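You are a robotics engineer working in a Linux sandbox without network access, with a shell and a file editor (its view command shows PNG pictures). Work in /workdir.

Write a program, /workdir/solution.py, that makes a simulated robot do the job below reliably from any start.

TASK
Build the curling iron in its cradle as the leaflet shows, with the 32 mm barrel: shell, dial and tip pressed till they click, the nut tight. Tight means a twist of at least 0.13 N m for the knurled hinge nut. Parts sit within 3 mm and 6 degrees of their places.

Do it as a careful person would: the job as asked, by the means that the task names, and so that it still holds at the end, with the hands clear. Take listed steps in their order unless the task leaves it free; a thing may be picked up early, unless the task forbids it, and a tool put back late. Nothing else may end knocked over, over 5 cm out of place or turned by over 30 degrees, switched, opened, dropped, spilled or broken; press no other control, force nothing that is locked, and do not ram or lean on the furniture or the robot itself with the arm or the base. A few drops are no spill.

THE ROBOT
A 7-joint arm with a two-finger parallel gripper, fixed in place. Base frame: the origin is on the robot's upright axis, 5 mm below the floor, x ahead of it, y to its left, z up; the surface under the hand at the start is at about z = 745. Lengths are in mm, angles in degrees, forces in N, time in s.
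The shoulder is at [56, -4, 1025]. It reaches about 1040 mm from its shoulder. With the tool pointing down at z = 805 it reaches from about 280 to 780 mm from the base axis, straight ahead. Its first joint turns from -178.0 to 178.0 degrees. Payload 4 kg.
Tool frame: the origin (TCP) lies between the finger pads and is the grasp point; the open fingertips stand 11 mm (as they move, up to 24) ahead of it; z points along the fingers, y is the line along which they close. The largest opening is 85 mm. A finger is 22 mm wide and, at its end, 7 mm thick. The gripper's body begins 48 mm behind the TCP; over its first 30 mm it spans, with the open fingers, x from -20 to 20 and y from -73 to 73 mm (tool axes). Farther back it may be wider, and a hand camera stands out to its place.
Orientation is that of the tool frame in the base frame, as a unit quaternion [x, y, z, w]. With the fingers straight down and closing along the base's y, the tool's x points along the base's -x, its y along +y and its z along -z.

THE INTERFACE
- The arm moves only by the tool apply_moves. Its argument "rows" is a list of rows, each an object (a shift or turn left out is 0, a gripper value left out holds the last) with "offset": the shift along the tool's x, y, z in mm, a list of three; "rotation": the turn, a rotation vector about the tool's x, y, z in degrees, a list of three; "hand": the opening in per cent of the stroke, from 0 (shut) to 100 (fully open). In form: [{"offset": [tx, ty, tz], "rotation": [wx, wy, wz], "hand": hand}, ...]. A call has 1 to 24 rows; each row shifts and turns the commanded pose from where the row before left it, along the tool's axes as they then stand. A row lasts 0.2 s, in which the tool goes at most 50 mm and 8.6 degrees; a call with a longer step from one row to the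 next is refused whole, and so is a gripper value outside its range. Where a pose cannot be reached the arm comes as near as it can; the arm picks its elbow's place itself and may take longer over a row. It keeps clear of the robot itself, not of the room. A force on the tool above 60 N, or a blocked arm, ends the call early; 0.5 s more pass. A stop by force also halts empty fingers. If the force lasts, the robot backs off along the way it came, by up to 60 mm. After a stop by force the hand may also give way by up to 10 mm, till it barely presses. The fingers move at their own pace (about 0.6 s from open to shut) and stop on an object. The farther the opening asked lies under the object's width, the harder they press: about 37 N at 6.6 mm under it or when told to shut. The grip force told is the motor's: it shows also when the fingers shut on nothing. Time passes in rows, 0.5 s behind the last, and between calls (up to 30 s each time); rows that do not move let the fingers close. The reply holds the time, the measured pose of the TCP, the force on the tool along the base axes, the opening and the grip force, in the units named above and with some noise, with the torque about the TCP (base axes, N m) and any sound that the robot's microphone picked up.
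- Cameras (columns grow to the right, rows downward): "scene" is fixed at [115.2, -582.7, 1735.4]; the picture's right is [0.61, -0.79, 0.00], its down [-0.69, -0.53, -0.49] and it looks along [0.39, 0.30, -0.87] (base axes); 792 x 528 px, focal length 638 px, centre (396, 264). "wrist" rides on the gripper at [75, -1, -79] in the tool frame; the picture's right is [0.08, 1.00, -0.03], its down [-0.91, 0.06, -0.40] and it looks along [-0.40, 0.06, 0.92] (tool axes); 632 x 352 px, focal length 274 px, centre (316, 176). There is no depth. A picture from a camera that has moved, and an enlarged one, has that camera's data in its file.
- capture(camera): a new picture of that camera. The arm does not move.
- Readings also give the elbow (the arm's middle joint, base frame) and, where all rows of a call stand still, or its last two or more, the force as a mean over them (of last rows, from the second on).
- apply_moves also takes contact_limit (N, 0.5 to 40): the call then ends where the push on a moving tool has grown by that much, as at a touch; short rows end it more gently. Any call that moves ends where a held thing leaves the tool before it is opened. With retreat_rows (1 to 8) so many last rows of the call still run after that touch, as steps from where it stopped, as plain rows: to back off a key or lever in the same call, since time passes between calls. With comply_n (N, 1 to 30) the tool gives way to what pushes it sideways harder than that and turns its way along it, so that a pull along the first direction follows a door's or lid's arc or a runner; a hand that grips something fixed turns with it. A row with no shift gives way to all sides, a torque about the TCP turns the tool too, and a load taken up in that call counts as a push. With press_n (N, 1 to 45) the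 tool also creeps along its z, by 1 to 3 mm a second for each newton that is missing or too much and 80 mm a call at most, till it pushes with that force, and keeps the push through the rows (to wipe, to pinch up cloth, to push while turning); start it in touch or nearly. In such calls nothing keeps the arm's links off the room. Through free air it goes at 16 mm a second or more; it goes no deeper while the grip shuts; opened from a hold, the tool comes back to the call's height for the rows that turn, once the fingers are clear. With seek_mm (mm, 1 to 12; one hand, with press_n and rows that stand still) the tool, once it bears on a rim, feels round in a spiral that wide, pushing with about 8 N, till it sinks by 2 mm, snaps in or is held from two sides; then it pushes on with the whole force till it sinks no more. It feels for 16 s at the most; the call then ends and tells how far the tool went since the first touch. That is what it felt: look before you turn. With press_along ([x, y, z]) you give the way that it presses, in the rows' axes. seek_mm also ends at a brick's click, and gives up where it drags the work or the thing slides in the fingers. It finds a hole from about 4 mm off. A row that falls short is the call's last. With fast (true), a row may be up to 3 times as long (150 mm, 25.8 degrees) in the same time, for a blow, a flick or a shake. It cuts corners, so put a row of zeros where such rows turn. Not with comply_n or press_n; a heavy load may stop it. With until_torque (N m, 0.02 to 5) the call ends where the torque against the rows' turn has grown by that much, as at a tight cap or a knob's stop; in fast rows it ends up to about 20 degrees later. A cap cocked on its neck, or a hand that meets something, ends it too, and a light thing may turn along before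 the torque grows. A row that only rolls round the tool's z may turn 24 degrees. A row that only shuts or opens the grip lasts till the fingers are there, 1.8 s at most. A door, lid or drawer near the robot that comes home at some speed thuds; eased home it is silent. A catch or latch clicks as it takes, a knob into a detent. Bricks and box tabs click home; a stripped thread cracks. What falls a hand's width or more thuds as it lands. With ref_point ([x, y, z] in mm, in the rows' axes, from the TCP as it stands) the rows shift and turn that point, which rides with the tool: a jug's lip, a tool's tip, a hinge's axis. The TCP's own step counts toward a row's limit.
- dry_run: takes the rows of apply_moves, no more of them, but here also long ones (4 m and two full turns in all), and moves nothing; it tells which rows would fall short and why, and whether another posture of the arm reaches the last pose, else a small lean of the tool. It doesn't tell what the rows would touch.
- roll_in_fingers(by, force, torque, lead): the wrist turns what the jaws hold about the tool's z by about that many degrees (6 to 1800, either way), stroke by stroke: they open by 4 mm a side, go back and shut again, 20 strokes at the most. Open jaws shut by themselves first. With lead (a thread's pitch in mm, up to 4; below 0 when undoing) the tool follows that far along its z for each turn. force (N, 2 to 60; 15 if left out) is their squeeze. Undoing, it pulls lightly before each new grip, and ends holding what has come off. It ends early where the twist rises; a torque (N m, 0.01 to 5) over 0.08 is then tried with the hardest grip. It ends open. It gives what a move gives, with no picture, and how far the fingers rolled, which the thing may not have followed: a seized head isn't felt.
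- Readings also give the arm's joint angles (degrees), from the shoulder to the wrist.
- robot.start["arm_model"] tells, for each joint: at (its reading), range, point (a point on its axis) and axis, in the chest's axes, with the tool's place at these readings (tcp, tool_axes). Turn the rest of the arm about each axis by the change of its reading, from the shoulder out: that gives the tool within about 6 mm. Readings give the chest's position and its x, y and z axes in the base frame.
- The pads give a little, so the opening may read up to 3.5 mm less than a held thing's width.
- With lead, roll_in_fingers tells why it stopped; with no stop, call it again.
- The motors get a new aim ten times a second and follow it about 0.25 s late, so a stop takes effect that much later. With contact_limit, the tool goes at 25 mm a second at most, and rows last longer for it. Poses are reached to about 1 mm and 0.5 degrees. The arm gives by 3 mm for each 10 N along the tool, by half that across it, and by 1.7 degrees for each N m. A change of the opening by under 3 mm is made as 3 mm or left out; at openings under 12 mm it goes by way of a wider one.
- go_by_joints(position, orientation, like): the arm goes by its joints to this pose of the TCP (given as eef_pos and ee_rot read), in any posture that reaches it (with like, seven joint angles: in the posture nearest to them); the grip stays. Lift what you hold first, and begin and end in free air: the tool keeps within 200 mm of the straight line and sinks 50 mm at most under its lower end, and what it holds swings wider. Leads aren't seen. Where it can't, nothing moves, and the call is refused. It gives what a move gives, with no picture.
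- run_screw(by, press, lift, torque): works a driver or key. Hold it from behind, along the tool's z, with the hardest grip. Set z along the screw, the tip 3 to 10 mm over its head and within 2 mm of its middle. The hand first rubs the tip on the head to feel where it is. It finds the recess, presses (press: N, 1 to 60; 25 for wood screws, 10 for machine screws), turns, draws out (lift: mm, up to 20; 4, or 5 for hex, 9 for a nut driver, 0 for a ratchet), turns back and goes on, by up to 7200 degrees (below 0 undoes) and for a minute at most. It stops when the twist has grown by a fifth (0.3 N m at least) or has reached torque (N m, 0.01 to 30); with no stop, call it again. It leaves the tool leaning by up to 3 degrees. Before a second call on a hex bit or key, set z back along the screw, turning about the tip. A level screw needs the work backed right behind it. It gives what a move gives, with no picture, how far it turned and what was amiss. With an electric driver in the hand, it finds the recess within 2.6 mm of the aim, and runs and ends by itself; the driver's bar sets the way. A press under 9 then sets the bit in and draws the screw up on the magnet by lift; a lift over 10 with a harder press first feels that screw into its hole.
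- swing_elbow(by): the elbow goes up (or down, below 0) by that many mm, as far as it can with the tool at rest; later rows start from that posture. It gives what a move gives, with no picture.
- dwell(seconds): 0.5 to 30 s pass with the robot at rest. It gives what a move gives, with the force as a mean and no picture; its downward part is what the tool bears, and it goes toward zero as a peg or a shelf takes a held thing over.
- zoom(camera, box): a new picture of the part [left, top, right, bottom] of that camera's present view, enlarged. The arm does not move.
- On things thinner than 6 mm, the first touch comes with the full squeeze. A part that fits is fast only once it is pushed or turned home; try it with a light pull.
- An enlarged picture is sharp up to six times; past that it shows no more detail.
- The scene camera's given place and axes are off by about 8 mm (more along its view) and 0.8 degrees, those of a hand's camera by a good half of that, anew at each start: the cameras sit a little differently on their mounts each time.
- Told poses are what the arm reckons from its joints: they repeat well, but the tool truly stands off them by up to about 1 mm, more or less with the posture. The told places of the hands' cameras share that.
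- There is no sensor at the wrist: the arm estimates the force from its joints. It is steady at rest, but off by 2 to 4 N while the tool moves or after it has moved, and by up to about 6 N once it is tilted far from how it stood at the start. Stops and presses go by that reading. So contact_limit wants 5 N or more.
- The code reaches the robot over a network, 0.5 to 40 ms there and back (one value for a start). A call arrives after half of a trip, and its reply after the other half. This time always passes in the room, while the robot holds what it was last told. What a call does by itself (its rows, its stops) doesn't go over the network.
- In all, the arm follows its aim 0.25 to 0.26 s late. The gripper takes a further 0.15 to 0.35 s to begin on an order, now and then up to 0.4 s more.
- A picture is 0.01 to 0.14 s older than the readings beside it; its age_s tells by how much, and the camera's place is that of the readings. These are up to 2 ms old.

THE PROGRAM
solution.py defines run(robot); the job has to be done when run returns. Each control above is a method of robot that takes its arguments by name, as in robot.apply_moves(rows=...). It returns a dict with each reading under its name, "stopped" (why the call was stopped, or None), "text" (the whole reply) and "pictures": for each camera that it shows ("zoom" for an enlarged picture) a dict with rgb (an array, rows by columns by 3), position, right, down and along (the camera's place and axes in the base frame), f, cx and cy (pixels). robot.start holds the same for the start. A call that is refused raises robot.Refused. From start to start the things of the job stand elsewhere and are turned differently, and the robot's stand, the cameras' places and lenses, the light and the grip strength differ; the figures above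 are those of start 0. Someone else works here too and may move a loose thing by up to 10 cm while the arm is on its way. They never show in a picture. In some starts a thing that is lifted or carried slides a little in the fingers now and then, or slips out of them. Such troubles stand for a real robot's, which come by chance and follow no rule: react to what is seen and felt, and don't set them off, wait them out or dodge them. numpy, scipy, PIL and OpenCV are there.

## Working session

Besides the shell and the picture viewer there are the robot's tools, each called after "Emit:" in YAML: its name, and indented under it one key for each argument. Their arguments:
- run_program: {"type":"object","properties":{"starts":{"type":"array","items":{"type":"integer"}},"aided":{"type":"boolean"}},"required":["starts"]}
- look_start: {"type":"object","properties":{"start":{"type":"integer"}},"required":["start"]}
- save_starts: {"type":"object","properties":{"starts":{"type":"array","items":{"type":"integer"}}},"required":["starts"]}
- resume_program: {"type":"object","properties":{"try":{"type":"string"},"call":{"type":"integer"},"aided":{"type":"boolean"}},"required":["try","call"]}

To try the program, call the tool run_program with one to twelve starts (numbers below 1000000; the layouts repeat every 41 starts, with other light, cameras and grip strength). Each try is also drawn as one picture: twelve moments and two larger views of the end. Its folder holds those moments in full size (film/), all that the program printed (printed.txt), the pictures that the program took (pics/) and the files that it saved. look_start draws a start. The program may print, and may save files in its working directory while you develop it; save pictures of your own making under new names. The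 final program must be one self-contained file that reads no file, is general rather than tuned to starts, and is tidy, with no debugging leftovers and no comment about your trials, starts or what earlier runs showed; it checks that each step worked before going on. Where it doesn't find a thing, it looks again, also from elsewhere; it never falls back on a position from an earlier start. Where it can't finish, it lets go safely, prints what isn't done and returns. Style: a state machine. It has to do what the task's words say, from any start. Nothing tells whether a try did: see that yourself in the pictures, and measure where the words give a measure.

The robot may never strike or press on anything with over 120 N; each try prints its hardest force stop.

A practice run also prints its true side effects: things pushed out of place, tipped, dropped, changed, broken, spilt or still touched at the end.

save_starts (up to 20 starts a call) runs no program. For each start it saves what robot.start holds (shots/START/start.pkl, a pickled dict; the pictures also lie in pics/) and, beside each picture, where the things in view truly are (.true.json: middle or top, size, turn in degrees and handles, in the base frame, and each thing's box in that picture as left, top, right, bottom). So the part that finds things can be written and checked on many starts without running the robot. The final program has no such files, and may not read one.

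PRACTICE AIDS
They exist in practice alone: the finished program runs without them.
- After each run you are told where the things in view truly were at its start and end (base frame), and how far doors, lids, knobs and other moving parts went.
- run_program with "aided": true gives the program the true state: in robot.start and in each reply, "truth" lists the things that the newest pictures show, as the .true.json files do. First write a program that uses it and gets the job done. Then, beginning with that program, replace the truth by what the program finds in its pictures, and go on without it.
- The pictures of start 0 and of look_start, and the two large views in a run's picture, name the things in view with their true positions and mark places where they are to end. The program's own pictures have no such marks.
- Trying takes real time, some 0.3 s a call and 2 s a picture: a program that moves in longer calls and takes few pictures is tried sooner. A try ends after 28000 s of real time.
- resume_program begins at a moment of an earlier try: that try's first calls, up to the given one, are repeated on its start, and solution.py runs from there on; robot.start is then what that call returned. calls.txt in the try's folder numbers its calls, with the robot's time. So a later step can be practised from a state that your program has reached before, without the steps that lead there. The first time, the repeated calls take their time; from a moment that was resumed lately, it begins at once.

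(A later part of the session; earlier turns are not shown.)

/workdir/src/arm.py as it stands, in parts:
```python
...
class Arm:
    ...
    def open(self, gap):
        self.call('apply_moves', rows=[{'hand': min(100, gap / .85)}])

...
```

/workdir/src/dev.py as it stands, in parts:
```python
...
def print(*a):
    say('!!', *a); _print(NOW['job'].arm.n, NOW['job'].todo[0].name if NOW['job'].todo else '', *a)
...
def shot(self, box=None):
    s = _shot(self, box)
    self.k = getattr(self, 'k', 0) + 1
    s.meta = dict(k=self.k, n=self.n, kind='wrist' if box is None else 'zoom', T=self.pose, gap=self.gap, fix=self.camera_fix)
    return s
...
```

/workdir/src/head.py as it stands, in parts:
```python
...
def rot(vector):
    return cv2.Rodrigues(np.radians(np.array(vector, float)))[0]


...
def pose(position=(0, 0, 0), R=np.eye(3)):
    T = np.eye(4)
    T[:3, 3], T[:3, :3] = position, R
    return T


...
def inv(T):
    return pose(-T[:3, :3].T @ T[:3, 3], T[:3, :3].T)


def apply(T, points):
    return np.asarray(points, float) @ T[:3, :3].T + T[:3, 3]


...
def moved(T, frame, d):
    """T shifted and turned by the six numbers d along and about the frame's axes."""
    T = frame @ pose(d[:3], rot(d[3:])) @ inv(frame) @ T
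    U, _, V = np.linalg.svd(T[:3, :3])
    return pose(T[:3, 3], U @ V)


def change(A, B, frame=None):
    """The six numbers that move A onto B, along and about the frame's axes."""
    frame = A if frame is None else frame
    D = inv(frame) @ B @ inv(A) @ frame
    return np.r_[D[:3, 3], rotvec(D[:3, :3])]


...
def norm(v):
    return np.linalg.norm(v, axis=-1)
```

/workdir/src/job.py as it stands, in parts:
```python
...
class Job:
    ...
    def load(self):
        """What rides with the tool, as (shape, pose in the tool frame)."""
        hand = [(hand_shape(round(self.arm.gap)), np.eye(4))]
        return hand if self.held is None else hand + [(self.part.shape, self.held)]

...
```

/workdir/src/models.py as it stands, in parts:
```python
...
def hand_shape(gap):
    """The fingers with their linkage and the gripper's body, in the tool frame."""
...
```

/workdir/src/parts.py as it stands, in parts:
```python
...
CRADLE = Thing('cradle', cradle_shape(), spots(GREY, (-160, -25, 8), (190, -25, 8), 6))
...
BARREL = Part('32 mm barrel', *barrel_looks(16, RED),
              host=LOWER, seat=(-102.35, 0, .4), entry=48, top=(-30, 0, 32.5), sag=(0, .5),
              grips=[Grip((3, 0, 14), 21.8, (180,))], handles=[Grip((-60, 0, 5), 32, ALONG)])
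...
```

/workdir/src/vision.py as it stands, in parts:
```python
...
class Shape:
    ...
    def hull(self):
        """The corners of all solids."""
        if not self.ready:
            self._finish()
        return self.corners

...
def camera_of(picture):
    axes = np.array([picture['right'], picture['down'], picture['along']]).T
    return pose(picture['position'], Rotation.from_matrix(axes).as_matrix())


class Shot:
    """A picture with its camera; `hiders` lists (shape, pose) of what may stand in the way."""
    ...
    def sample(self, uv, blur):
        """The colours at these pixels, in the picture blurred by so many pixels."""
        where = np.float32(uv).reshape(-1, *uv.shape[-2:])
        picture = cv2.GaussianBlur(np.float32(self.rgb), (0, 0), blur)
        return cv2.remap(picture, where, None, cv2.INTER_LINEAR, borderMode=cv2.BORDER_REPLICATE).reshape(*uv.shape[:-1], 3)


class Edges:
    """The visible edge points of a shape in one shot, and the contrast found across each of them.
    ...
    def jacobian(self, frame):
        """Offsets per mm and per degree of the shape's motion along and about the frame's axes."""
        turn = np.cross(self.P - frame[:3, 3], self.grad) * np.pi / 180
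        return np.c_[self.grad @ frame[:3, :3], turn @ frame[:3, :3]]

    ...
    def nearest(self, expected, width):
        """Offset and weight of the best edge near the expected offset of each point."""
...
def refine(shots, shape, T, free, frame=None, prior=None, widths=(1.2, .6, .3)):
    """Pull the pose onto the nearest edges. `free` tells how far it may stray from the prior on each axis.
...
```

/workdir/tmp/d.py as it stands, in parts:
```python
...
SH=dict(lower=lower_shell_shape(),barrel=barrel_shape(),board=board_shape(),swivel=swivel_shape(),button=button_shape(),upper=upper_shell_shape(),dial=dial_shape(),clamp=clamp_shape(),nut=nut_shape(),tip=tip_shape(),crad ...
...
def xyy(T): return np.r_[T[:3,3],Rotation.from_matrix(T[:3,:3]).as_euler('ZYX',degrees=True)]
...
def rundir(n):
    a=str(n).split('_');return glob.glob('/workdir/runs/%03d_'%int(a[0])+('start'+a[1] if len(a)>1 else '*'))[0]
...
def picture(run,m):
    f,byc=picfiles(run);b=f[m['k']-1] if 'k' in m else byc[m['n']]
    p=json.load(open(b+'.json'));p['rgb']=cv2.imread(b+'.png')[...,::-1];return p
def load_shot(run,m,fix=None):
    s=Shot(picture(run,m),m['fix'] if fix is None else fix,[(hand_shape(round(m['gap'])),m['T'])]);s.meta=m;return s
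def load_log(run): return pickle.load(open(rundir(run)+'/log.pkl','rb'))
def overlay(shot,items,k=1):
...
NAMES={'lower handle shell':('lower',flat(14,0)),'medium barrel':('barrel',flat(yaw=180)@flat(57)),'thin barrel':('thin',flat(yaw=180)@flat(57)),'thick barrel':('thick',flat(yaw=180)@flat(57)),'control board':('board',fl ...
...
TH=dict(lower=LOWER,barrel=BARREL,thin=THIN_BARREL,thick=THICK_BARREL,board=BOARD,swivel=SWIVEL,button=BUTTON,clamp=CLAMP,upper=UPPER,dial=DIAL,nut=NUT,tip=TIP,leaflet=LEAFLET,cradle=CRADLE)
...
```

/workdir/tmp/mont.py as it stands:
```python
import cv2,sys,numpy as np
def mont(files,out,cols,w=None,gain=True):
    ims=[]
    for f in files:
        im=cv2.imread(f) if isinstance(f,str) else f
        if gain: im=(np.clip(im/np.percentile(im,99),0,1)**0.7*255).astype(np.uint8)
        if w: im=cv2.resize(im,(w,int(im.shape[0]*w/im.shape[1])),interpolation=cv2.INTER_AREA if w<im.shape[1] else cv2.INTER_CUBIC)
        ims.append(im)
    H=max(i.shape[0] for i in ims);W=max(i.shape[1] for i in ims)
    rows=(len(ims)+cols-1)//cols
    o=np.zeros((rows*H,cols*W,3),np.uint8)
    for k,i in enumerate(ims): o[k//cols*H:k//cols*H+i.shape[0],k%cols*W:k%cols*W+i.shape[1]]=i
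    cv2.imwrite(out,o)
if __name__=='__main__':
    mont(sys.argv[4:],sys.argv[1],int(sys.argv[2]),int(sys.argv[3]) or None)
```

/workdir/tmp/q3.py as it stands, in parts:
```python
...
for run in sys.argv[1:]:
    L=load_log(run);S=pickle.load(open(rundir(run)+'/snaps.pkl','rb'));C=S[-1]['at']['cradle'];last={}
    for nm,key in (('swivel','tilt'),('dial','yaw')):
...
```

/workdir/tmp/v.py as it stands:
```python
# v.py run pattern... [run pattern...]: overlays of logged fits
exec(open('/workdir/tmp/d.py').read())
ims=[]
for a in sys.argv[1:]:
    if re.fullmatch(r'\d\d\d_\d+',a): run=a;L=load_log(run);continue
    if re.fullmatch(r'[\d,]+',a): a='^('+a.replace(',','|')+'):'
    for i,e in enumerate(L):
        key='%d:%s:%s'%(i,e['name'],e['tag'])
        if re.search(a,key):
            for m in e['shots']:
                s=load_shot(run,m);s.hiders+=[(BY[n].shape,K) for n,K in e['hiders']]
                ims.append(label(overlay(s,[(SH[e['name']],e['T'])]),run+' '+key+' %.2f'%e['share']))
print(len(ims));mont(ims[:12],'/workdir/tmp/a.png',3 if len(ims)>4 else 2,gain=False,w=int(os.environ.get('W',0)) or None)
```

```bash
cd /workdir && cat tmp/d.py; ls runs/033_start8 | head -20; ls runs/033_start8/pics | wc -l; cat runs/033_start8/printed.txt | head -30;  cat runs/033_start11/printed.txt | head; cat runs/033_start6/printed.txt | head
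```

```text
import sys,os,json,glob; sys.path.insert(0,'/workdir/tmp')
for f in os.environ.get('SRC','head vision models find parts arm plan job').split():
    if os.path.exists(f'/workdir/src/{f}.py'): exec(open(f'/workdir/src/{f}.py').read())
import pickle,time
from mont import mont
np.set_printoptions(precision=2,suppress=True,linewidth=170)
SH=dict(lower=lower_shell_shape(),barrel=barrel_shape(),board=board_shape(),swivel=swivel_shape(),button=button_shape(),upper=upper_shell_shape(),dial=dial_shape(),clamp=clamp_shape(),nut=nut_shape(),tip=tip_shape(),cradle=cradle_shape())
def wrap(a): return (a+180)%360-180
def xyy(T): return np.r_[T[:3,3],Rotation.from_matrix(T[:3,:3]).as_euler('ZYX',degrees=True)]
def bright(rgb):
    im=np.ascontiguousarray(rgb[...,::-1]); return (np.clip(im/np.percentile(im,99.5),0,1)**0.7*255).astype(np.uint8)
import re
def rundir(n):
    a=str(n).split('_');return glob.glob('/workdir/runs/%03d_'%int(a[0])+('start'+a[1] if len(a)>1 else '*'))[0]
@lru_cache(None)
def picfiles(run):
    d=rundir(run);f=sorted(glob.glob(d+'/pics/*.png'),key=lambda s:int(os.path.basename(s).split('_')[0]))
    f=[x[:-4] for x in f if not os.path.basename(x).startswith('000')]
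    calls=[int(l.split()[0]) for l in open(d+'/calls.txt') if l.split()[-1] in('zoom','capture')]
    return f,dict(zip(calls,f))
def picture(run,m):
    f,byc=picfiles(run);b=f[m['k']-1] if 'k' in m else byc[m['n']]
    p=json.load(open(b+'.json'));p['rgb']=cv2.imread(b+'.png')[...,::-1];return p
def load_shot(run,m,fix=None):
    s=Shot(picture(run,m),m['fix'] if fix is None else fix,[(hand_shape(round(m['gap'])),m['T'])]);s.meta=m;return s
def load_log(run): return pickle.load(open(rundir(run)+'/log.pkl','rb'))
def overlay(shot,items,k=1):
    im=cv2.resize(bright(shot.rgb),None,fx=k,fy=k,interpolation=cv2.INTER_CUBIC)
    for shape,T in items:
        e=Edges(shot,shape,T,1,3000)
        if not e.n: continue
        o,w=e.nearest(0,.4)
        for (u,v),oo,ww in zip(e.uv,o,w):
            good=ww>.2 and abs(oo)<.35+.5*e.pixel
            cv2.circle(im,(int(((u+.5)*k-.5)*16),int(((v+.5)*k-.5)*16)),16,(0,255,0) if good else (255,0,255),-1,cv2.LINE_AA,4)
    return im
def label(im,t):
    cv2.putText(im,t,(4,14),0,.5,(0,0,0),3);cv2.putText(im,t,(4,14),0,.5,(0,255,255),1);return im

NAMES={'lower handle shell':('lower',flat(14,0)),'medium barrel':('barrel',flat(yaw=180)@flat(57)),'thin barrel':('thin',flat(yaw=180)@flat(57)),'thick barrel':('thick',flat(yaw=180)@flat(57)),'control board':('board',flat()),'cord swivel':('swivel',flat(-15.5)),'power button':('button',flat()),'iron clamp':('clamp',flat(-23,16.5)),'upper handle shell':('upper',flat()),'heat dial':('dial',flat()),'knurled hinge nut':('nut',flat()),'cool tip':('tip',flat()),'leaflet':('leaflet',flat())}
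SH.update(thin=barrel_shape(12.5),thick=barrel_shape(19),leaflet=leaflet_shape())
def survey(s,fix=np.eye(4)):
    P=pickle.load(open(f'/workdir/data/survey{s}.pkl','rb'));tr={}
    for p in P:
        for t in p['truth'] or []: tr[t['name']]=t
    z=np.median([t['foot_top_z'][0] for n,t in tr.items() if n in NAMES])
    T={NAMES[n][0]:flat(*t['centre'][:2],z,t['yaw'])@NAMES[n][1] for n,t in tr.items() if n in NAMES}
    shots=[Shot(p,fix,[(hand_shape(round(p['gap'])),p['T'])]) for p in P]
    return shots,T,z,tr
TH=dict(lower=LOWER,barrel=BARREL,thin=THIN_BARREL,thick=THICK_BARREL,board=BOARD,swivel=SWIVEL,button=BUTTON,clamp=CLAMP,upper=UPPER,dial=DIAL,nut=NUT,tip=TIP,leaflet=LEAFLET,cradle=CRADLE)
SH.update({t.name:t.shape for t in TH.values()});BY={t.name:t for t in TH.values()};SH.update({'peg '+t.name:t.peg for t in STEPS if t.peg})
calls.txt
film
film.png
log.pkl
log.txt
pics
printed.txt
snaps.pkl
solution.py
264
343 32 mm barrel insert: the 32 mm barrel does not go in
452 swivel approach: the swivel is no longer where it was
476 swivel approach: the swivel is no longer where it was
502 swivel approach: the swivel is no longer where it was
503 swivel Not done: swivel, button, upper shell, dial, clamp, nut, tip
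cpu 35
448 dial approach: the dial is no longer where it was
483 dial carry: the dial slid in the fingers
493 dial approach: the dial is no longer where it was
494 dial Not done: dial, clamp, nut, tip
cpu 32
344 button approach: the button is no longer where it was
612 clamp check: the clamp does not sit as it should
669 clamp check: the clamp does not sit as it should
721 clamp check: the clamp does not sit as it should
723 clamp Not done: clamp, nut, tip
cpu 47
```

View /workdir/start0/pics/000_scene.png

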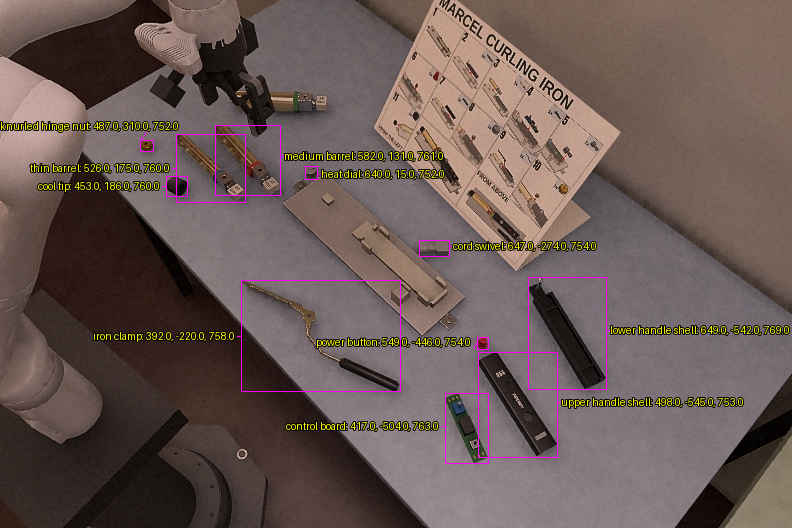

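```bash
cd /workdir && grep -n 'locate\|sight swivel' runs/033_start8/log.txt | cut -c1-140; echo; grep -n 'locate\|sight dial\|held dial' runs/033_start11/log.txt | cut -c1-140
```

```text
6:   #1 locate 32 mm barrel 1 0.73 [ 0.12 -0.51 -0.05 -0.   -0.    2.47]
7:   #2 locate 32 mm barrel 1 0.58 [-0.02 -1.15 -0.06 -0.   -0.    1.51]
8:   #3 locate 32 mm barrel 2 0.57 [ 0.11 -0.72  0.11 -0.   -0.    2.35]
9:   #4 locate 38 mm barrel 2 0.85 [ 0.04  0.49 -0.08  0.   -0.   -0.39]
10:   #5 locate 25 mm barrel 1 0.78 [ 0.07 -1.   -0.1   0.   -0.    1.95]
11:   #6 locate board 1 0.97 [ 0.29 -0.21  0.06 -0.    0.    0.01]
12:   #7 locate clamp 2 0.62 [-0.3   0.85 -0.   -0.    0.   -0.52]
13:   #8 locate clamp 2 0.38 [-1.59 -1.19 -0.01  0.   -0.    0.71]
14:   #9 locate clamp 2 0.39 [-7.3  -4.52 -0.01  0.    0.    1.36]
15:   #10 locate lower shell 2 0.94 [  1.38  -0.36  -0.25   0.    -0.   179.95]
16:   #11 locate upper shell 2 0.67 [ 0.02  0.27 -0.14 -0.   -0.   -0.04]
17:   #12 locate upper shell 1 0.34 [  2.58  -3.07  -0.     0.    -0.   179.54]
18:   #13 locate upper shell 1 0.41 [ 0.16  3.39  0.01 -0.   -0.    0.  ]
19:   #14 locate button 1 0.78 [ 0.17  0.44 -0.01  0.    0.   -0.  ]
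20:   #15 locate nut 1 0.82 [-0.59  0.07  0.01 -0.    0.   -0.  ]
21:   #16 locate tip 1 0.64 [ 0.16  0.16 -0.01  0.    0.    0.28]
22:   #17 locate tip 1 0.62 [   6.98   -2.07   -0.01    0.      0.   -175.48]
23:   #18 locate tip 1 0.88 [ -0.27   1.1   -0.07   0.     0.   -86.95]
24:   #19 locate dial 1 0.94 [ 0.51  0.35 -0.01 -0.   -0.    0.  ]
25:   #20 locate swivel 1 0.69 [-0.03  0.04 -0.01  0.    0.    3.57]
26:   #21 locate swivel 1 0.58 [-1.24  5.82  0.    0.    0.   -4.6 ]
27:   #22 locate swivel 1 1.00 [-2.25 -7.22  0.   -0.    0.   89.53]
131:   #65 sight swivel 1 0.00 [ 1.55  3.42  0.   -0.    0.   -0.32]
136:   #66 locate swivel 1 0.00 [ 0.  0.  0. -0.  0.  0.]
137:   #67 locate swivel 1 1.00 [  0.76   1.1   -0.    -0.     0.   -95.22]
139:   #68 sight swivel 1 0.00 [-0.  0.  0.  0.  0. -0.]
144:   #69 locate swivel 1 0.00 [-0.  0.  0.  0.  0. -0.]
145:   #70 locate swivel 1 1.00 [   0.     -5.25   -0.      0.      0.   -179.85]
147:   #71 sight swivel 1 0.00 [ 0. -0.  0. -0.  0. -0.]

6:   #1 locate 32 mm barrel 2 0.94 [-0.12 -0.1  -0.15  0.   -0.    0.1 ]
7:   #2 locate 38 mm barrel 2 0.94 [-0.12 -0.13 -0.13 -0.   -0.   -0.16]
8:   #3 locate 25 mm barrel 1 0.88 [ 0.1  -0.3  -0.13  0.   -0.    0.02]
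9:   #4 locate board 1 0.94 [ 0.02  0.25  0.03 -0.    0.   -0.02]
10:   #5 locate clamp 2 0.85 [-0.69 -0.56 -0.02 -0.    0.   -0.37]
11:   #6 locate lower shell 2 0.96 [ 0.08 -0.03 -0.38 -0.   -0.   -0.06]
12:   #7 locate upper shell 1 0.75 [ 0.15 -0.16 -0.14  0.    0.    0.01]
13:   #8 locate upper shell 1 0.53 [-0.3  -0.06 -0.08 -0.   -0.   -0.23]
14:   #9 locate upper shell 1 0.52 [  1.84  -0.2   -0.06  -0.    -0.   179.99]
15:   #10 locate button 1 0.96 [-0.21 -0.08 -0.01 -0.    0.   -0.  ]
16:   #11 locate nut 1 1.00 [-0.24  0.2  -0.    0.    0.   -0.  ]
17:   #12 locate tip 1 0.84 [ 0.45 -0.63 -0.02  0.   -0.    1.4 ]
18:   #13 locate dial 1 0.96 [ 0.86  0.1  -0.01  0.    0.    0.  ]
19:   #14 locate swivel 1 0.82 [  0.04   0.26   0.02  -0.    -0.   178.85]
170:   #90 sight dial 1 0.98 [ 0.07 -1.03 -0.02  0.   -0.   -0.  ]
171:   #91 sight dial 1 0.64 [-2.55 -4.41 -0.01 -0.    0.    0.  ]
176:   #92 locate dial 1 0.89 [ 0.1  -0.06 -0.01 -0.    0.   -0.  ]
178:   #93 sight dial 1 0.83 [-2.74 -1.86  0.01  0.    0.    0.  ]
179:   #94 sight dial 1 0.88 [ 1.4  -1.95 -0.01  0.   -0.   -0.  ]
182:   #95 sight_held dial 1 0.65 [-0.39 -0.04 -0.    0.    0.    0.  ]
183:   #96 sight_held dial 1 0.68 [ 2.03 -0.07  0.76  0.    8.33 -0.  ]
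185:   #97 sight_held dial 1 0.64 [ 0.78  0.77  0.   -0.   -0.    0.  ]
186:   #98 sight_held dial 1 0.76 [-5.06 -0.25 -2.82 -0.   -4.97  0.  ]
193:   #99 sight dial 1 0.57 [-6.93 -0.13  0.01  0.   -0.   -0.  ]
```

```bash
cd /workdir && W=420 python3 tmp/v.py 033_8 1,7,11,16,18,20,22 033_11 91,92
```

```text
11
```

View /workdir/tmp/a.png

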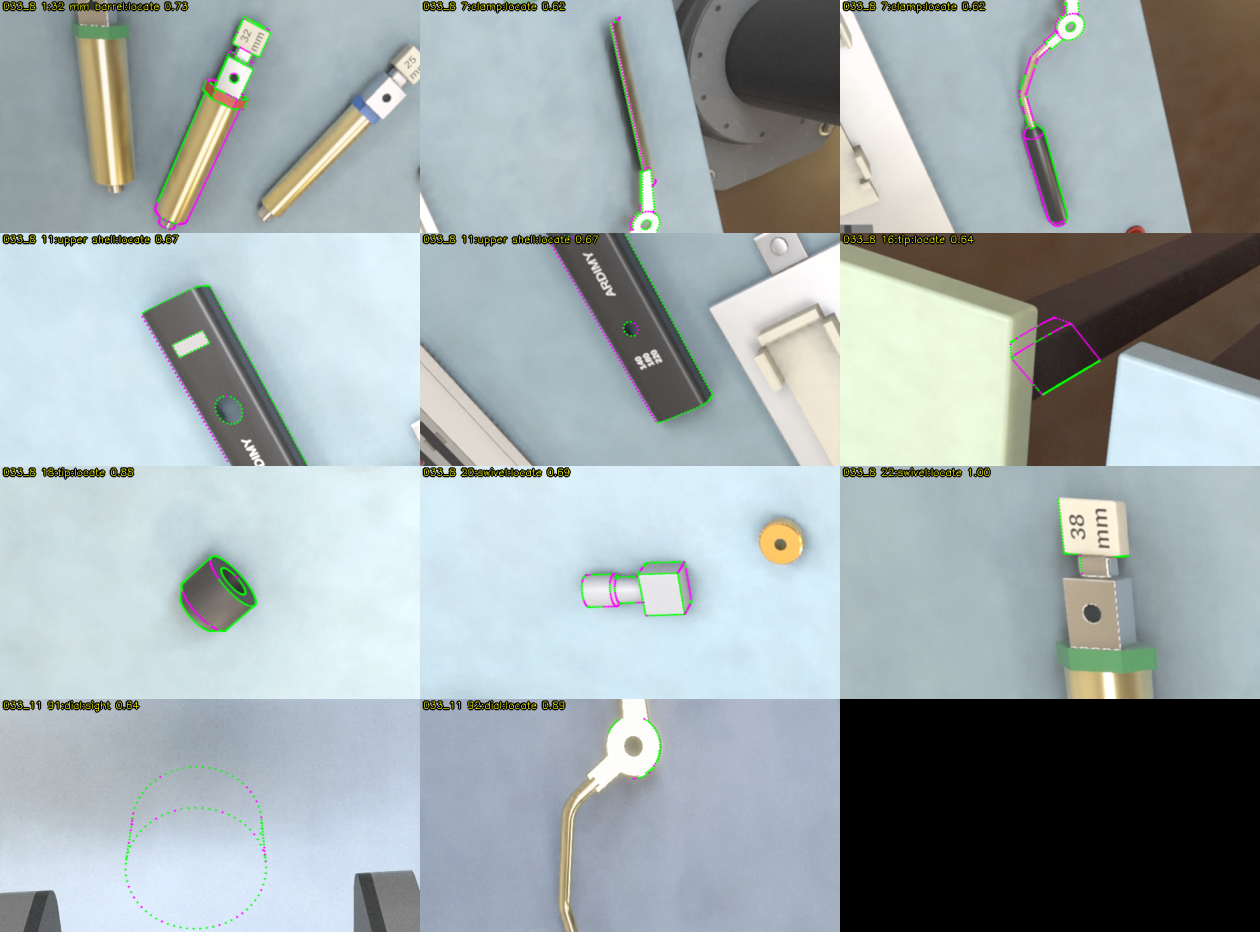

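```bash
cd /workdir && for d in runs/03[123]_*; do echo $d $(grep calib\  $d/log.txt 2>/dev/null| head -1); done; cat > tmp/q7.py <<'E'
exec(open('/workdir/tmp/d.py').read())
for run in sys.argv[1:]:
    L=load_log(run)
    tr={}
    for e in L[:25]:
        for t in e['truth'] or []: tr.setdefault(t['name'],t)
    print(run, np.median([t['foot_top_z'][0] for n,t in tr.items() if n in NAMES]), [ (n[:8],t['size']) for n,t in tr.items() if n in ('cord swivel','upper handle shell')])
E
python3 tmp/q7.py 033_8 033_0 033_11 033_6
```

```text
runs/031_start13 calib [538.85 -31.65 742.96 -85.73] [-3.8 6.37 1.21 0.44 0.18 -0.17] 0.98
runs/031_start14 calib [515.32 -76.56 738.08 -96.62] [-0.07 6.64 0.97 -0.07 0.07 -0.43] 0.91
runs/031_start2 calib [529.26 -12.14 737.96 -92.45] [ 3.57 0.1 0.8 0.34 -0.09 0.43] 0.97
runs/031_start3 calib [ 495.33 -315.04 732.13 -123.01] [-0.31 4.3 3.35 -0.16 0.04 0.12] 0.96
runs/032_start0
runs/032_start1
runs/032_start10
runs/032_start11
runs/032_start12 calib [ 377.51 -410.56 739.94 -139.19] [-2.71 5.89 -5.12 0.31 -0.41 -0.15] 0.96
runs/032_start19 calib [ 344.4 -384.4 736.24 -128.35] [-2.18 -2.5 -0.32 -0.26 0.11 0.02] 0.95
runs/032_start4 calib [ 338.5 -433.68 737.61 -130.33] [4.55 0.72 6.47 0.57 0.44 0.2 ] 0.97
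runs/032_start5
runs/032_start6
runs/032_start7
runs/032_start8
runs/032_start9 calib [ 585.44 -163.44 732.42 -104.59] [ 0.48 -0.06 -6.88 -0.19 -0.23 0.21] 0.96
runs/033_start0 calib [ 591.51 -171.51 744.36 -98.11] [ 0.66 1.15 -9.2 -0. -0. 0.11] 0.91
runs/033_start1 calib [545.01 -87.17 740.29 -92.62] [ 1.82 4.73 0.87 -0.26 0.45 0.13] 0.97
runs/033_start10 calib [ 569.53 -351.92 744.65 -125.53] [ 0.33 -1.75 3.32 0.66 0.1 -0.63] 0.93
runs/033_start11 calib [540.62 -63.22 736.97 -86.83] [ 2.18 4.58 -3.69 -0.12 -0.28 -0.08] 0.94
runs/033_start5 calib [ 385.88 -396.36 744.7 -121.79] [ 1.69 0.38 1.6 0.21 0.49 -0.19] 0.96
runs/033_start6 calib [ 474.56 -227.89 740.58 -104.24] [-0.59 2.38 -3.8 0.13 -0.25 -0.5 ] 0.96
runs/033_start7 calib [ 390.8 -416.4 731.6 -124.58] [4.44 1.02 7.07 0.04 0.31 0.07] 0.95
runs/033_start8 calib [ 471.59 -409.61 740.16 -128.2 ] [-2.27 1.97 -4.83 0.34 0.13 -0.3 ] 0.84
033_8 740.0 [('cord swi', [52.0, 24.0, 18.0]), ('upper ha', [170.0, 36.0, 17.0])]
033_0 745.0 [('cord swi', [52.0, 24.0, 18.0]), ('upper ha', [170.0, 36.0, 17.0])]
033_11 737.0 [('cord swi', [52.0, 24.0, 18.0]), ('upper ha', [170.0, 36.0, 17.0])]
033_6 740.0 [('cord swi', [52.0, 24.0, 18.0]), ('upper ha', [170.0, 36.0, 17.0])]
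```

```bash
cd /workdir && W=640 python3 tmp/v.py 033_8 1,20 ; sed -n 1,5p runs/033_start8/log.txt;  sed -n 28,60p runs/033_start8/log.txt | cut -c1-140
```

```text
2
0 t0 cpu0 FIND_CRADLE lower shell 
   #0 find_cradle cradle 12 0.53 [ 0.37  0.14  1.23 -0.   -0.   -0.37]
40 t47 cpu2 CALIBRATE_CAMERA lower shell 
   calib [ 471.59 -409.61  740.16 -128.2 ] [-2.27  1.97 -4.83  0.34  0.13 -0.3 ] 0.84
67 t91 cpu4 TAKE_STOCK lower shell 
146 t202 cpu21 APPROACH lower shell 
   #23 sight lower shell 2 0.93 [ 0.62  0.01 -0.18  0.    0.    0.02]
   #24 sight lower shell 2 0.98 [ 0.08 -0.26 -0.12  0.    0.   -0.03]
156 t215 cpu22 TAKE lower shell polar [696. -66. 785. -14. -10. -39.] final False opening 20 width 6
      163 apply   F [1.1, 4.22, 2.14] gap 5.6  
164 t223 cpu22 SET_DOWN lower shell 
169 t235 cpu22 INSPECT lower shell 
169 t235 cpu22 APPROACH lower shell 
   #25 sight lower shell 3 0.96 [ 1.53 -0.45 -0.5  -0.   -0.    0.03]
   #26 sight lower shell 3 0.96 [-0.1   0.02  0.06  0.   -0.   -0.03]
182 t249 cpu22 TAKE lower shell polar [655. -78. 765. -50.  -0.  -0.] final True opening 50 width 36
      185 apply   F [-0.19, 1.73, 1.57] gap 35.6  
   #27 sight_held lower shell 3 0.97 [-0.23 -0.15 -0.06  0.    0.42 -0.05]
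   #28 sight_held lower shell 3 0.97 [-0.24 -0.15 -0.19  0.    0.53 -0.06]
190 t255 cpu23 CARRY lower shell 
   #29 sight_held lower shell 3 0.97 [-0.01 -0.   -0.   -0.    0.02 -0.01]
   #30 sight_held lower shell 3 0.97 [ 0.01 -0.   -0.05  0.    0.04 -0.01]
   #31 sight_cradle cradle 1 0.92 [-0.45  0.03  0.02  0.    0.   -0.01]
197 t261 cpu23 INSERT lower shell 
      200 apply 6 err [-0.07  0.26 -0.16] F [1.6, 0.4, 2.3] gap 35.6 stopped in row 18 
200 t268 cpu23 RELEASE lower shell 
204 t272 cpu23 CHECK lower shell 
   #32 sight_cradle cradle 1 0.90 [ 0.25  0.03 -0.16  0.    0.    0.01]
   #33 sight_built lower shell 4 0.89 [ 0.13  0.33 -0.06  0.47  0.06 -0.06]
   #34 sight_built lower shell 4 0.88 [ 0.13  0.33 -0.06  0.46  0.06 -0.06]
214 t280 cpu24 INSPECT 32 mm barrel 
214 t280 cpu24 APPROACH 32 mm barrel 
   #35 sight 32 mm barrel 2 0.98 [-0.36 -0.32 -0.01 -0.   -0.    0.1 ]
   #36 sight 32 mm barrel 2 0.97 [ 0.04 -0.16 -0.06 -0.    0.    0.02]
225 t292 cpu24 TAKE 32 mm barrel polar [580. -19. 778.  64.  -0.   0.] final True opening 36 width 21.8
      228 apply   F [1.37, 0.42, 1.66] gap 22.0  
   #37 sight_held 32 mm barrel 3 0.99 [ 0.09 -0.15  0.01 -0.   -0.22 -0.19]
   #38 sight_held 32 mm barrel 3 1.00 [ 0.   -0.14  0.09 -0.   -0.26 -0.19]
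```

View /workdir/tmp/a.png

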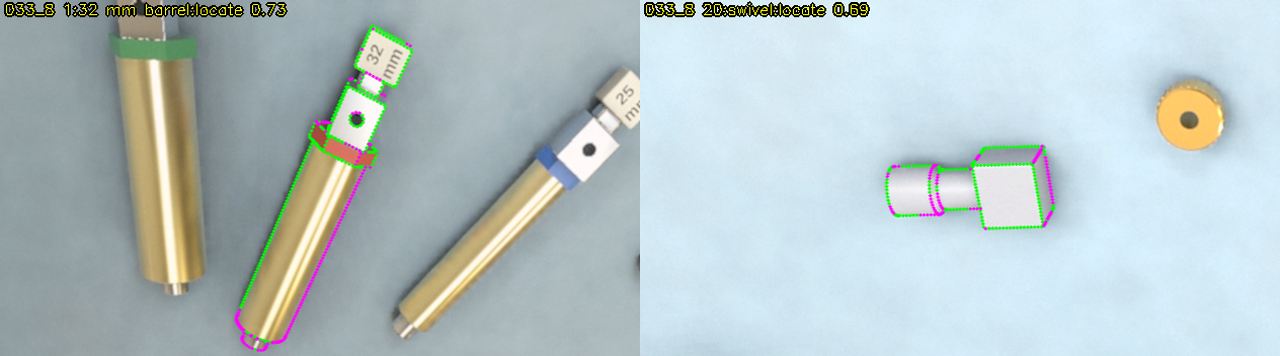

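```bash
cd /workdir && cat runs/033_start8/pics/000_wrist.json | tr -d ' \n'; echo; cat > tmp/q8.py <<'E'
exec(open('/workdir/tmp/d.py').read())
def project(self,P):
    Q=apply(inv(self.cam),P);x=Q[...,:2]/np.maximum(Q[...,2:],1)
    r2=np.minimum(np.sum(x*x,-1,keepdims=True),3)
    return self.centre+self.f*x*(1+LENS[0]+LENS[1]*r2)
Shot.project=project
def shots_of(run,ks):
    S=pickle.load(open(rundir(run)+'/snaps.pkl','rb'))[3];out=[]
    for k in ks:
        p=picture(run,dict(k=k));out.append(Shot(p,S['fix'],[(hand_shape(85 if k>12 else 0),camera_of(p)@inv(S['mount']))]))
    return out,S
for run in sys.argv[1:]:
    shots,S=shots_of(run,range(13,21));T=S['at']['cradle'];fix=S['fix'];LENS=np.zeros(2)
    for it in range(8):
        H=np.diag(1/np.array([6,6,6,.6,.6,.6,9,9,9,9,.05,.05])**2);g=np.zeros(12);met=[]
        for s in shots:
            s.cam=s.told@fix;e=Edges(s,CRADLE.shape,T,3);o,w=e.nearest(0,max(.5,e.pixel))
            Q=apply(inv(s.cam),e.P);x=Q[:,:2]/Q[:,2:];nx=np.sum(e.normal*x,1)*Q[:,2]
            J=np.c_[-e.jacobian(s.cam),e.jacobian(T)[:,[0,1,2,5]],nx,nx*np.sum(x*x,1)]
            W=w/(.3+e.pixel)**2;H+=(J.T*W)@J;g+=(J.T*W)@o;met.append(np.mean((w>.2)&(abs(o)<.35+.5*e.pixel)))
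        d=np.linalg.solve(H,g)
        if it==0: m0=np.median(met)
        fix=fix@pose(d[:3],rot(d[3:6]));T=moved(T,T,np.r_[d[6:9],0,0,d[9]]);LENS=LENS+d[10:]
    print(run,'f %.1f'%shots[0].f,'lens%',LENS*100,'+-',np.sqrt(np.diag(np.linalg.inv(H)))[10:]*100,'share %.2f -> %.2f'%(m0,np.median(met)),change(np.eye(4),fix),'z %.2f'%T[2,3])
E
python3 tmp/q8.py 033_8 033_0 033_1 033_5 033_6 033_7 033_10 033_11 031_14 031_13 032_4 032_9
```

```text
{"position":[-200.2,-445.7,1117.5],"right":[0.005,0.9997,0.0219],"down":[0.8657,-0.0152,0.5003],"along":[0.5005,0.0165,-0.8655],"f":275.5,"cx":316.0,"cy":176.0,"age_s":0.028}
033_8 f 275.5 lens% [ 0.61 -0.2 ] +- [0.27 0.13] share 0.86 -> 0.86 [-2.38  1.75 -6.02  0.27  0.14 -0.26] z 740.17
033_0 f 274.1 lens% [-0.18  0.17] +- [0.29 0.11] share 0.93 -> 0.92 [ 0.61  1.59 -9.07  0.1   0.02  0.04] z 744.40
033_1 f 323.2 lens% [-0.44  0.06] +- [0.27 0.1 ] share 0.96 -> 0.96 [ 1.72  4.92  1.38 -0.22  0.48  0.07] z 740.54
033_5 f 315.2 lens% [0.06 0.08] +- [0.24 0.1 ] share 0.97 -> 0.97 [ 1.8   0.54  1.37  0.24  0.46 -0.18] z 744.78
033_6 f 339.0 lens% [ 0.25 -0.12] +- [0.27 0.13] share 0.97 -> 0.97 [-0.68  2.29 -4.27  0.12 -0.2  -0.67] z 740.56
033_7 f 309.2 lens% [-0.55  0.03] +- [0.3  0.11] share 0.96 -> 0.95 [4.58 1.15 8.3  0.09 0.29 0.  ] z 731.53
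033_10 f 287.7 lens% [0.18 0.15] +- [0.24 0.12] share 0.93 -> 0.93 [ 0.25 -1.77  2.77  0.65  0.12 -0.64] z 744.73
033_11 f 311.6 lens% [ 0.18 -0.01] +- [0.3  0.12] share 0.95 -> 0.96 [ 2.14  4.75 -4.12 -0.11 -0.27 -0.04] z 737.06
031_14 f 294.0 lens% [ 0.18 -0.03] +- [0.24 0.12] share 0.89 -> 0.89 [-0.17  6.59  0.66 -0.08  0.11 -0.48] z 738.08
031_13 f 343.1 lens% [-0.06  0.14] +- [0.25 0.12] share 0.98 -> 0.98 [-3.67  6.61  1.21  0.47  0.15 -0.15] z 743.07
032_4 f 323.4 lens% [-0.48 -0.08] +- [0.29 0.13] share 0.97 -> 0.97 [4.29 1.18 7.11 0.66 0.51 0.15] z 737.97
032_9 f 281.9 lens% [-0.36  0.04] +- [0.26 0.11] share 0.96 -> 0.97 [ 0.48  0.28 -6.3  -0.13 -0.22  0.22] z 732.58
```

```bash
cd /workdir && cat > tmp/q9.py <<'E'
exec(open('/workdir/tmp/d.py').read())
for run in sys.argv[1:]:
    L=load_log(run);out=[];seen=set()
    for i,e in enumerate(L[:25]):
        if e['tag']=='locate' and e['name'] not in seen and e['name'] in('32 mm barrel','38 mm barrel','25 mm barrel','board','lower shell','upper shell'):
            seen.add(e['name'])
            shots=[load_shot(run,m) for m in e['shots']];T=e['T0'];sh=SH[e['name']]
            cam=shots[0].cam[:3,3];c=apply(T,sh.hull.mean(0));ray=(c-cam)/norm(c-cam)
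            best=[]
            for dz in np.arange(-16,17,4):
                for T1 in (e['T0'],e['T']):
                    f=refine(shots,sh,pose(ray*dz)@T1,(9,9,9,0,0,2));best.append((f.share,(f.pose-e['T'])[2,3]))
            out.append('%.2f>%.2f %5.1f'%(e['share'],*max(best)))
    print(run,' | '.join(out), 'age',picture(run,e['shots'][0])['age_s'])
E
python3 tmp/q9.py 033_8 033_0 033_1 033_7 033_11 031_14 032_9
```

```text
033_8 0.73>0.76  -1.2 | 0.85>0.90  -0.9 | 0.78>0.85  -1.6 | 0.97>0.97   1.1 | 0.94>0.95  -1.4 | 0.67>0.97  -1.7 age 0.024
033_0 0.92>0.95  -1.4 | 0.85>0.91  -1.6 | 0.85>0.85  -0.8 | 0.97>0.97   0.9 | 0.97>0.97  -1.1 | 0.99>0.98  -1.3 age 0.024
033_1 0.97>0.98  -0.7 | 0.88>0.90  -0.7 | 0.96>0.96  -0.6 | 0.97>0.98   1.4 | 0.87>0.87  -0.2 | 0.99>0.98  -1.7 age 0.018
033_7 0.94>0.96  -0.9 | 0.89>0.89  -0.9 | 0.89>0.89  -0.7 | 0.96>0.96   1.0 | 0.98>0.98  -0.6 | 0.98>0.98  -1.4 age 0.079
033_11 0.94>0.97  -1.2 | 0.94>0.97  -0.9 | 0.88>0.90  -0.6 | 0.94>0.94   0.5 | 0.96>0.97  -1.2 | 0.75>0.74  -1.3 age 0.04
031_14 0.94>0.94  -0.6 | 0.80>0.85  -1.6 | 0.83>0.86  -1.0 | 0.94>0.93   1.1 | 0.87>0.87  -1.4 | 0.97>0.97  -2.5 age 0.031
032_9 0.93>0.94  -0.8 | 0.96>0.96  -0.3 | 0.94>0.94  -0.8 | 0.97>0.97   1.4 | 0.95>0.95   0.3 | 0.99>0.99   1.3 age 0.046
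```

```bash
cd /workdir && cat > tmp/q10.py <<'E'
exec(open('/workdir/tmp/d.py').read())
run='033_8';L=load_log(run);e=L[1];s=load_shot(run,e['shots'][0])
print(s.f,s.centre,s.size,s.cam[:3,3],xyy(e['T0']),xyy(e['T']),xyy(L[36]['T']))
ims=[overlay(s,[(BARREL.shape,e['T0'])],2)[:,300:1000],overlay(s,[(BARREL.shape,L[36]['T'])],2)[:,300:1000]]
cv2.imwrite('tmp/a.png',np.hstack(ims))
print([t for t in e['truth'] if 'medium' in t['name']])
E
python3 tmp/q10.py
```

```text
787.8 [402.7 388.5] [632 352] [ 569.03 -256.01 1208.32] [ 612.92 -183.56  740.15 -136.95    0.      0.  ] [ 612.48 -183.27  740.1  -134.48   -0.     -0.  ] [ 612.37 -182.7   740.03 -134.35   -0.     -0.  ]
[{'name': 'medium barrel', 'centre': [652.0, -142.0, 757.0], 'size': [33.0, 38.0, 197.0], 'yaw': 47.0, 'tilt': 90, 'foot_top_z': [740.0, 774.0]}]
```

View /workdir/tmp/a.png

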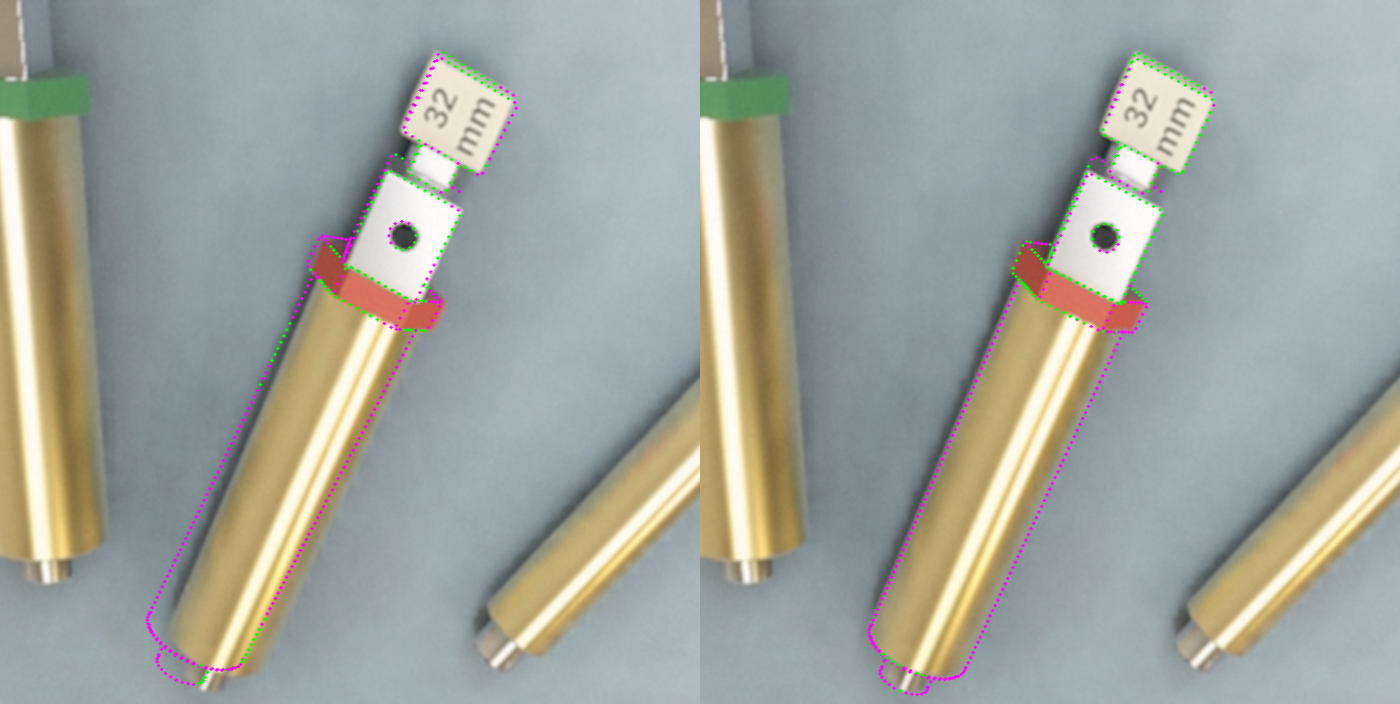

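```bash
cd /workdir && cp -r src src_bak2 && cat > tmp/q11.py <<'E'
exec(open('/workdir/tmp/d.py').read())
RUNS='031_13 031_14 031_2 031_3 032_12 032_19 032_4 032_9 033_0 033_1 033_10 033_11 033_5 033_6 033_7 033_8'.split()
TRUE={TH[v[0]].name:(k,v[1]) for k,v in NAMES.items()}
rows=[]
def stats(shot,shape,T):
    e=Edges(shot,shape,T,1.9)
    if not e.n: return np.zeros((0,4))
    o,w=e.nearest(0,max(.3,e.pixel))
    s=np.arange(-e.half-1,e.half+2)*e.step;along=e.normal[:,::-1]*(-1,1)
    blur=max(.5,.7*e.step/e.pixel)
    def rise(uv0):
        uv=uv0[:,None]+(e.normal*e.scale[:,None])[:,None]*s[:,None]
        line=shot.sample(np.array([uv+k*max(1,blur)*along[:,None] for k in (-2.4,-1.2,0,1.2,2.4)]),blur).mean(0)
        return norm(line[:,2:]-line[:,:-2])/np.sqrt(line[:,1:-1].mean(2)+15)
    r=rise(e.uv);noise=np.median(rise(np.random.default_rng(0).random((e.n,2))*shot.size))
    idx=np.clip(np.round(o/e.step).astype(int)+e.half,0,r.shape[1]-1)
    met=(w>.2)&(abs(o)<.35+.5*e.pixel)
    return np.c_[met,r[np.arange(e.n),idx]/noise,e.contrast[np.arange(e.n),idx],r[np.arange(e.n),idx]]
for run in RUNS:
    L=load_log(run)
    for i,e in enumerate(L):
        if e['tag'] in('locate','sight','sight_held','sight_built') and e['name'] in TRUE:
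            n,off=TRUE[e['name']];t=[t for t in e['truth'] or [] if t['name']==n]
            c=(e['T']@inv(off))[:2,3]
            ok=bool(t) and norm(c-t[0]['centre'][:2])<6
            st=[]
            for m in e['shots']:
                s=load_shot(run,m);s.hiders+=[(BY[n].shape,K) for n,K in e['hiders']];st.append(stats(s,SH[e['name']],e['T']))
            rows.append((run,i,e['tag'],e['name'],ok,e['share'],np.float32(np.vstack(st)) if st else np.zeros((0,4))))
pickle.dump(rows,open('tmp/rows.pkl','wb'));print(len(rows))
E
time python3 tmp/q11.py; cat > tmp/q12.py <<'E'
import pickle,numpy as np,sys
rows=pickle.load(open('/workdir/tmp/rows.pkl','rb'))
M={'old':lambda s:s[:,0].mean(),'n3':lambda s:(s[:,0]*(s[:,1]>3)).mean(),'n4':lambda s:(s[:,0]*(s[:,1]>4)).mean(),'c2':lambda s:(s[:,0]*(s[:,2]>2)).mean(),'abs':lambda s:(s[:,0]*(s[:,3]>.4)).mean()}
for tag in ('locate','sight'):
  print(tag)
  for name in sorted({r[3] for r in rows}):
    R=[r for r in rows if r[2]==tag and r[3]==name and len(r[6])>40]
    if not R: continue
    out=[]
    for k,f in M.items():
        t=sorted(f(r[6]) for r in R if r[4]);u=sorted((f(r[6]) for r in R if not r[4]),reverse=True)
        out.append('%s %s/%-8s'%(k,' '.join('%2.0f'%(100*x) for x in t[:2]),' '.join('%2.0f'%(100*x) for x in u[:3])))
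    print('  %-12s'%name[:12],len(t),len(u),' | '.join(out))
E
python3 tmp/q12.py
```

```text
1753
locate
  25 mm barrel 16 2 old 66 77/43 41    | n3 66 77/42 38    | n4 66 77/38 36    | c2 55 63/36 35    | abs 66 77/36 36   
  32 mm barrel 16 2 old 73 88/57 55    | n3 73 88/57 55    | n4 73 88/57 55    | c2 58 77/53 43    | abs 73 88/57 55   
  38 mm barrel 16 0 old 80 85/         | n3 80 85/         | n4 80 85/         | c2 66 68/         | abs 80 85/        
  board        18 0 old 93 94/         | n3 93 94/         | n4 93 94/         | c2 88 90/         | abs 93 94/        
  button       17 0 old 80 84/         | n3 80 84/         | n4 80 84/         | c2 71 78/         | abs 80 84/        
  clamp        17 2 old 62 76/39 38    | n3 62 76/39 38    | n4 62 76/39 38    | c2 52 72/35 34    | abs 62 76/38 38   
  dial         17 2 old 66 87/92 37    | n3 66 87/92 34    | n4 66 87/92 31    | c2 62 82/88 30    | abs 66 87/92 30   
  lower shell  16 0 old 87 88/         | n3 87 88/         | n4 87 88/         | c2 73 76/         | abs 84 87/        
  nut          16 0 old 82 84/         | n3 82 84/         | n4 82 84/         | c2 75 81/         | abs 82 84/        
  swivel       17 4 old 69 77/100 44 36 | n3 69 77/100 44 36 | n4 69 77/100 44 36 | c2 43 52/96 42 29 | abs 69 77/96 44 36
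  tip          16 2 old 79 80/64 63    | n3 79 79/64 63    | n4 76 77/60 59    | c2 72 73/58 56    | abs 74 77/57 55   
  upper shell  21 8 old 67 74/60 54 53 | n3 67 74/60 54 53 | n4 67 74/60 53 53 | c2 65 71/52 51 49 | abs 67 74/55 53 51
sight
  32 mm barrel 36 0 old 91 95/         | n3 91 95/         | n4 91 93/         | c2 85 86/         | abs 90 94/        
  board        36 2 old 97 97/23  8    | n3 97 97/21  6    | n4 97 97/15  1    | c2 92 93/11  0    | abs 97 97/ 9  0   
  button       33 1 old 96 97/53       | n3 96 97/11       | n4 96 97/ 2       | c2 88 90/ 6       | abs 96 97/ 0      
  clamp        32 1 old 84 86/18       | n3 84 86/17       | n4 84 86/11       | c2 77 79/ 5       | abs 84 86/ 2      
  dial         31 4 old 94 97/86 85 62 | n3 94 95/78 71 21 | n4 89 91/76 67 17 | c2 79 82/76 67 17 | abs 94 94/78 71 17
  lower shell  50 0 old 93 93/         | n3 93 93/         | n4 91 91/         | c2 86 88/         | abs 85 93/        
  nut          24 0 old 94 96/         | n3 94 96/         | n4 94 95/         | c2 89 90/         | abs 94 94/        
  swivel       33 1 old 92 92/59       | n3 92 92/13       | n4 91 92/ 1       | c2 76 78/ 4       | abs 89 90/10      
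  tip          28 0 old 79 84/         | n3 79 83/         | n4 76 77/         | c2 73 73/         | abs 70 71/        
  upper shell  51 3 old 38 49/23 18  6 | n3 29 36/ 7  6  5 | n4 20 29/ 1  1  0 | c2 18 21/ 0  0  0 | abs 12 14/ 0  0  0
real	1m38.252s
user	1m24.108s
sys	0m12.424s
```

```bash
cd /workdir && for r in 031_13 031_14 031_2 031_3 032_12 032_19 032_4 032_9 033_0 033_1 033_10 033_11 033_5 033_6 033_7 033_8; do d=$(echo $r | sed 's/_/_start/'); echo -n "$r: "; awk '/INSERT 32/{f=1;next} /RELEASE|RECOVER/{if(f)printf " || ";f=0} f&&/err/{gsub(/.*err /,"");gsub(/ F.*/,"");gsub(/  */," ");printf "%s",$0}' runs/$d/log.txt | cut -c1-700; echo; done
```

```text
031_13: [-0.21 0.35 18.51][-0.18 0.75 0.31] || 

031_14: [-0.12 0.96 19.41][-0.09 0.67 5.21][-0.14 -0.65 0.01] || 

031_2: [-0.08 0.39 18.78][-0.18 0.38 -0.12] || 

031_3: [ 0.25 -0.58 19.03][ 0.5 -0.41 0.03] || 

032_12: [-0.48 0.03 19.48][-0.47 -0.11 -0.02] || 

032_19: [-0.06 -0.11 33.04][0.82 0.07 6.54][0.85 0.35 5.64][0.43 0.4 6.04][-0.29 0.34 6.04][0.26 0.14 0.64] || 

032_4: [-0.05 -0.21 19.11][ 0.19 0.13 -0.19] || 

032_9: [ 0.03 0.41 33.13][ 0.12 -0.71 33.03][-0.06 -0.03 33.03][0.59 0.24 7.03][0.56 0.75 0.13] || 

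033_0: [-0.15 0.18 19.52][-0.12 -0.02 0.42] || 

033_1: [-0.3 -0.31 19.21][-0.34 0.49 0.21] || 

033_10: [-0.04 0.48 33.09][ 0.38 -0.45 33.19][ 0.16 0.38 33.09][ 0.54 0.53 33.09][ 0.07 -0.18 32.99][ 0.27 0.22 32.99][ 0.2 0.66 33.19][ 0.38 0.41 32.99][ 0.32 0.49 32.99][ 0.33 0.13 32.89][ 0.18 0.52 32.99][ 0.27 0.22 33.09][ 0.37 -0.09 32.89][ 0.17 0.02 32.99][-0.15 -0.22 33.09][ 0.04 0.54 32.89] || [ 0.83 -0.1 18.6 ][0.99 0.88 0.4 ] || 

033_11: [ 0.39 -0.02 19.07][-0.29 0.42 0.47] || 

033_5: [-0.2 -0.61 19.12][-0.06 0.31 -0.08] || 

033_6: [ 0.25 -0.37 19.48][ 0.06 -0.01 0.28] || 

033_7: [-0.16 0.02 33.16][0.69 0.37 6.56][0.41 0.78 0.26] || 

033_8: [-0.08 0.14 32.97][-0.52 -0.59 32.97][-0.03 -0.08 6.87][ 0.01 -0.3 5.87][ 0.89 -0.12 6.07][-0.1 0. 6.07][ 0.83 -0.04 5.87][ 0.33 -0.05 6.07][0.08 0.26 6.07][-0.46 -0.03 5.97][-0.53 -0.09 6.07][-0.22 0.16 5.97][-0.11 -0.14 5.97][ 0.04 -0.02 5.87][-0.22 0.16 5.97][0.4 0.01 5.97][-0.02 0.06 5.97] || [ 0.69 -0.12 19.52][ 1.26 -0.05 5.12][ 0.4 -0.09 0.02] || 
```

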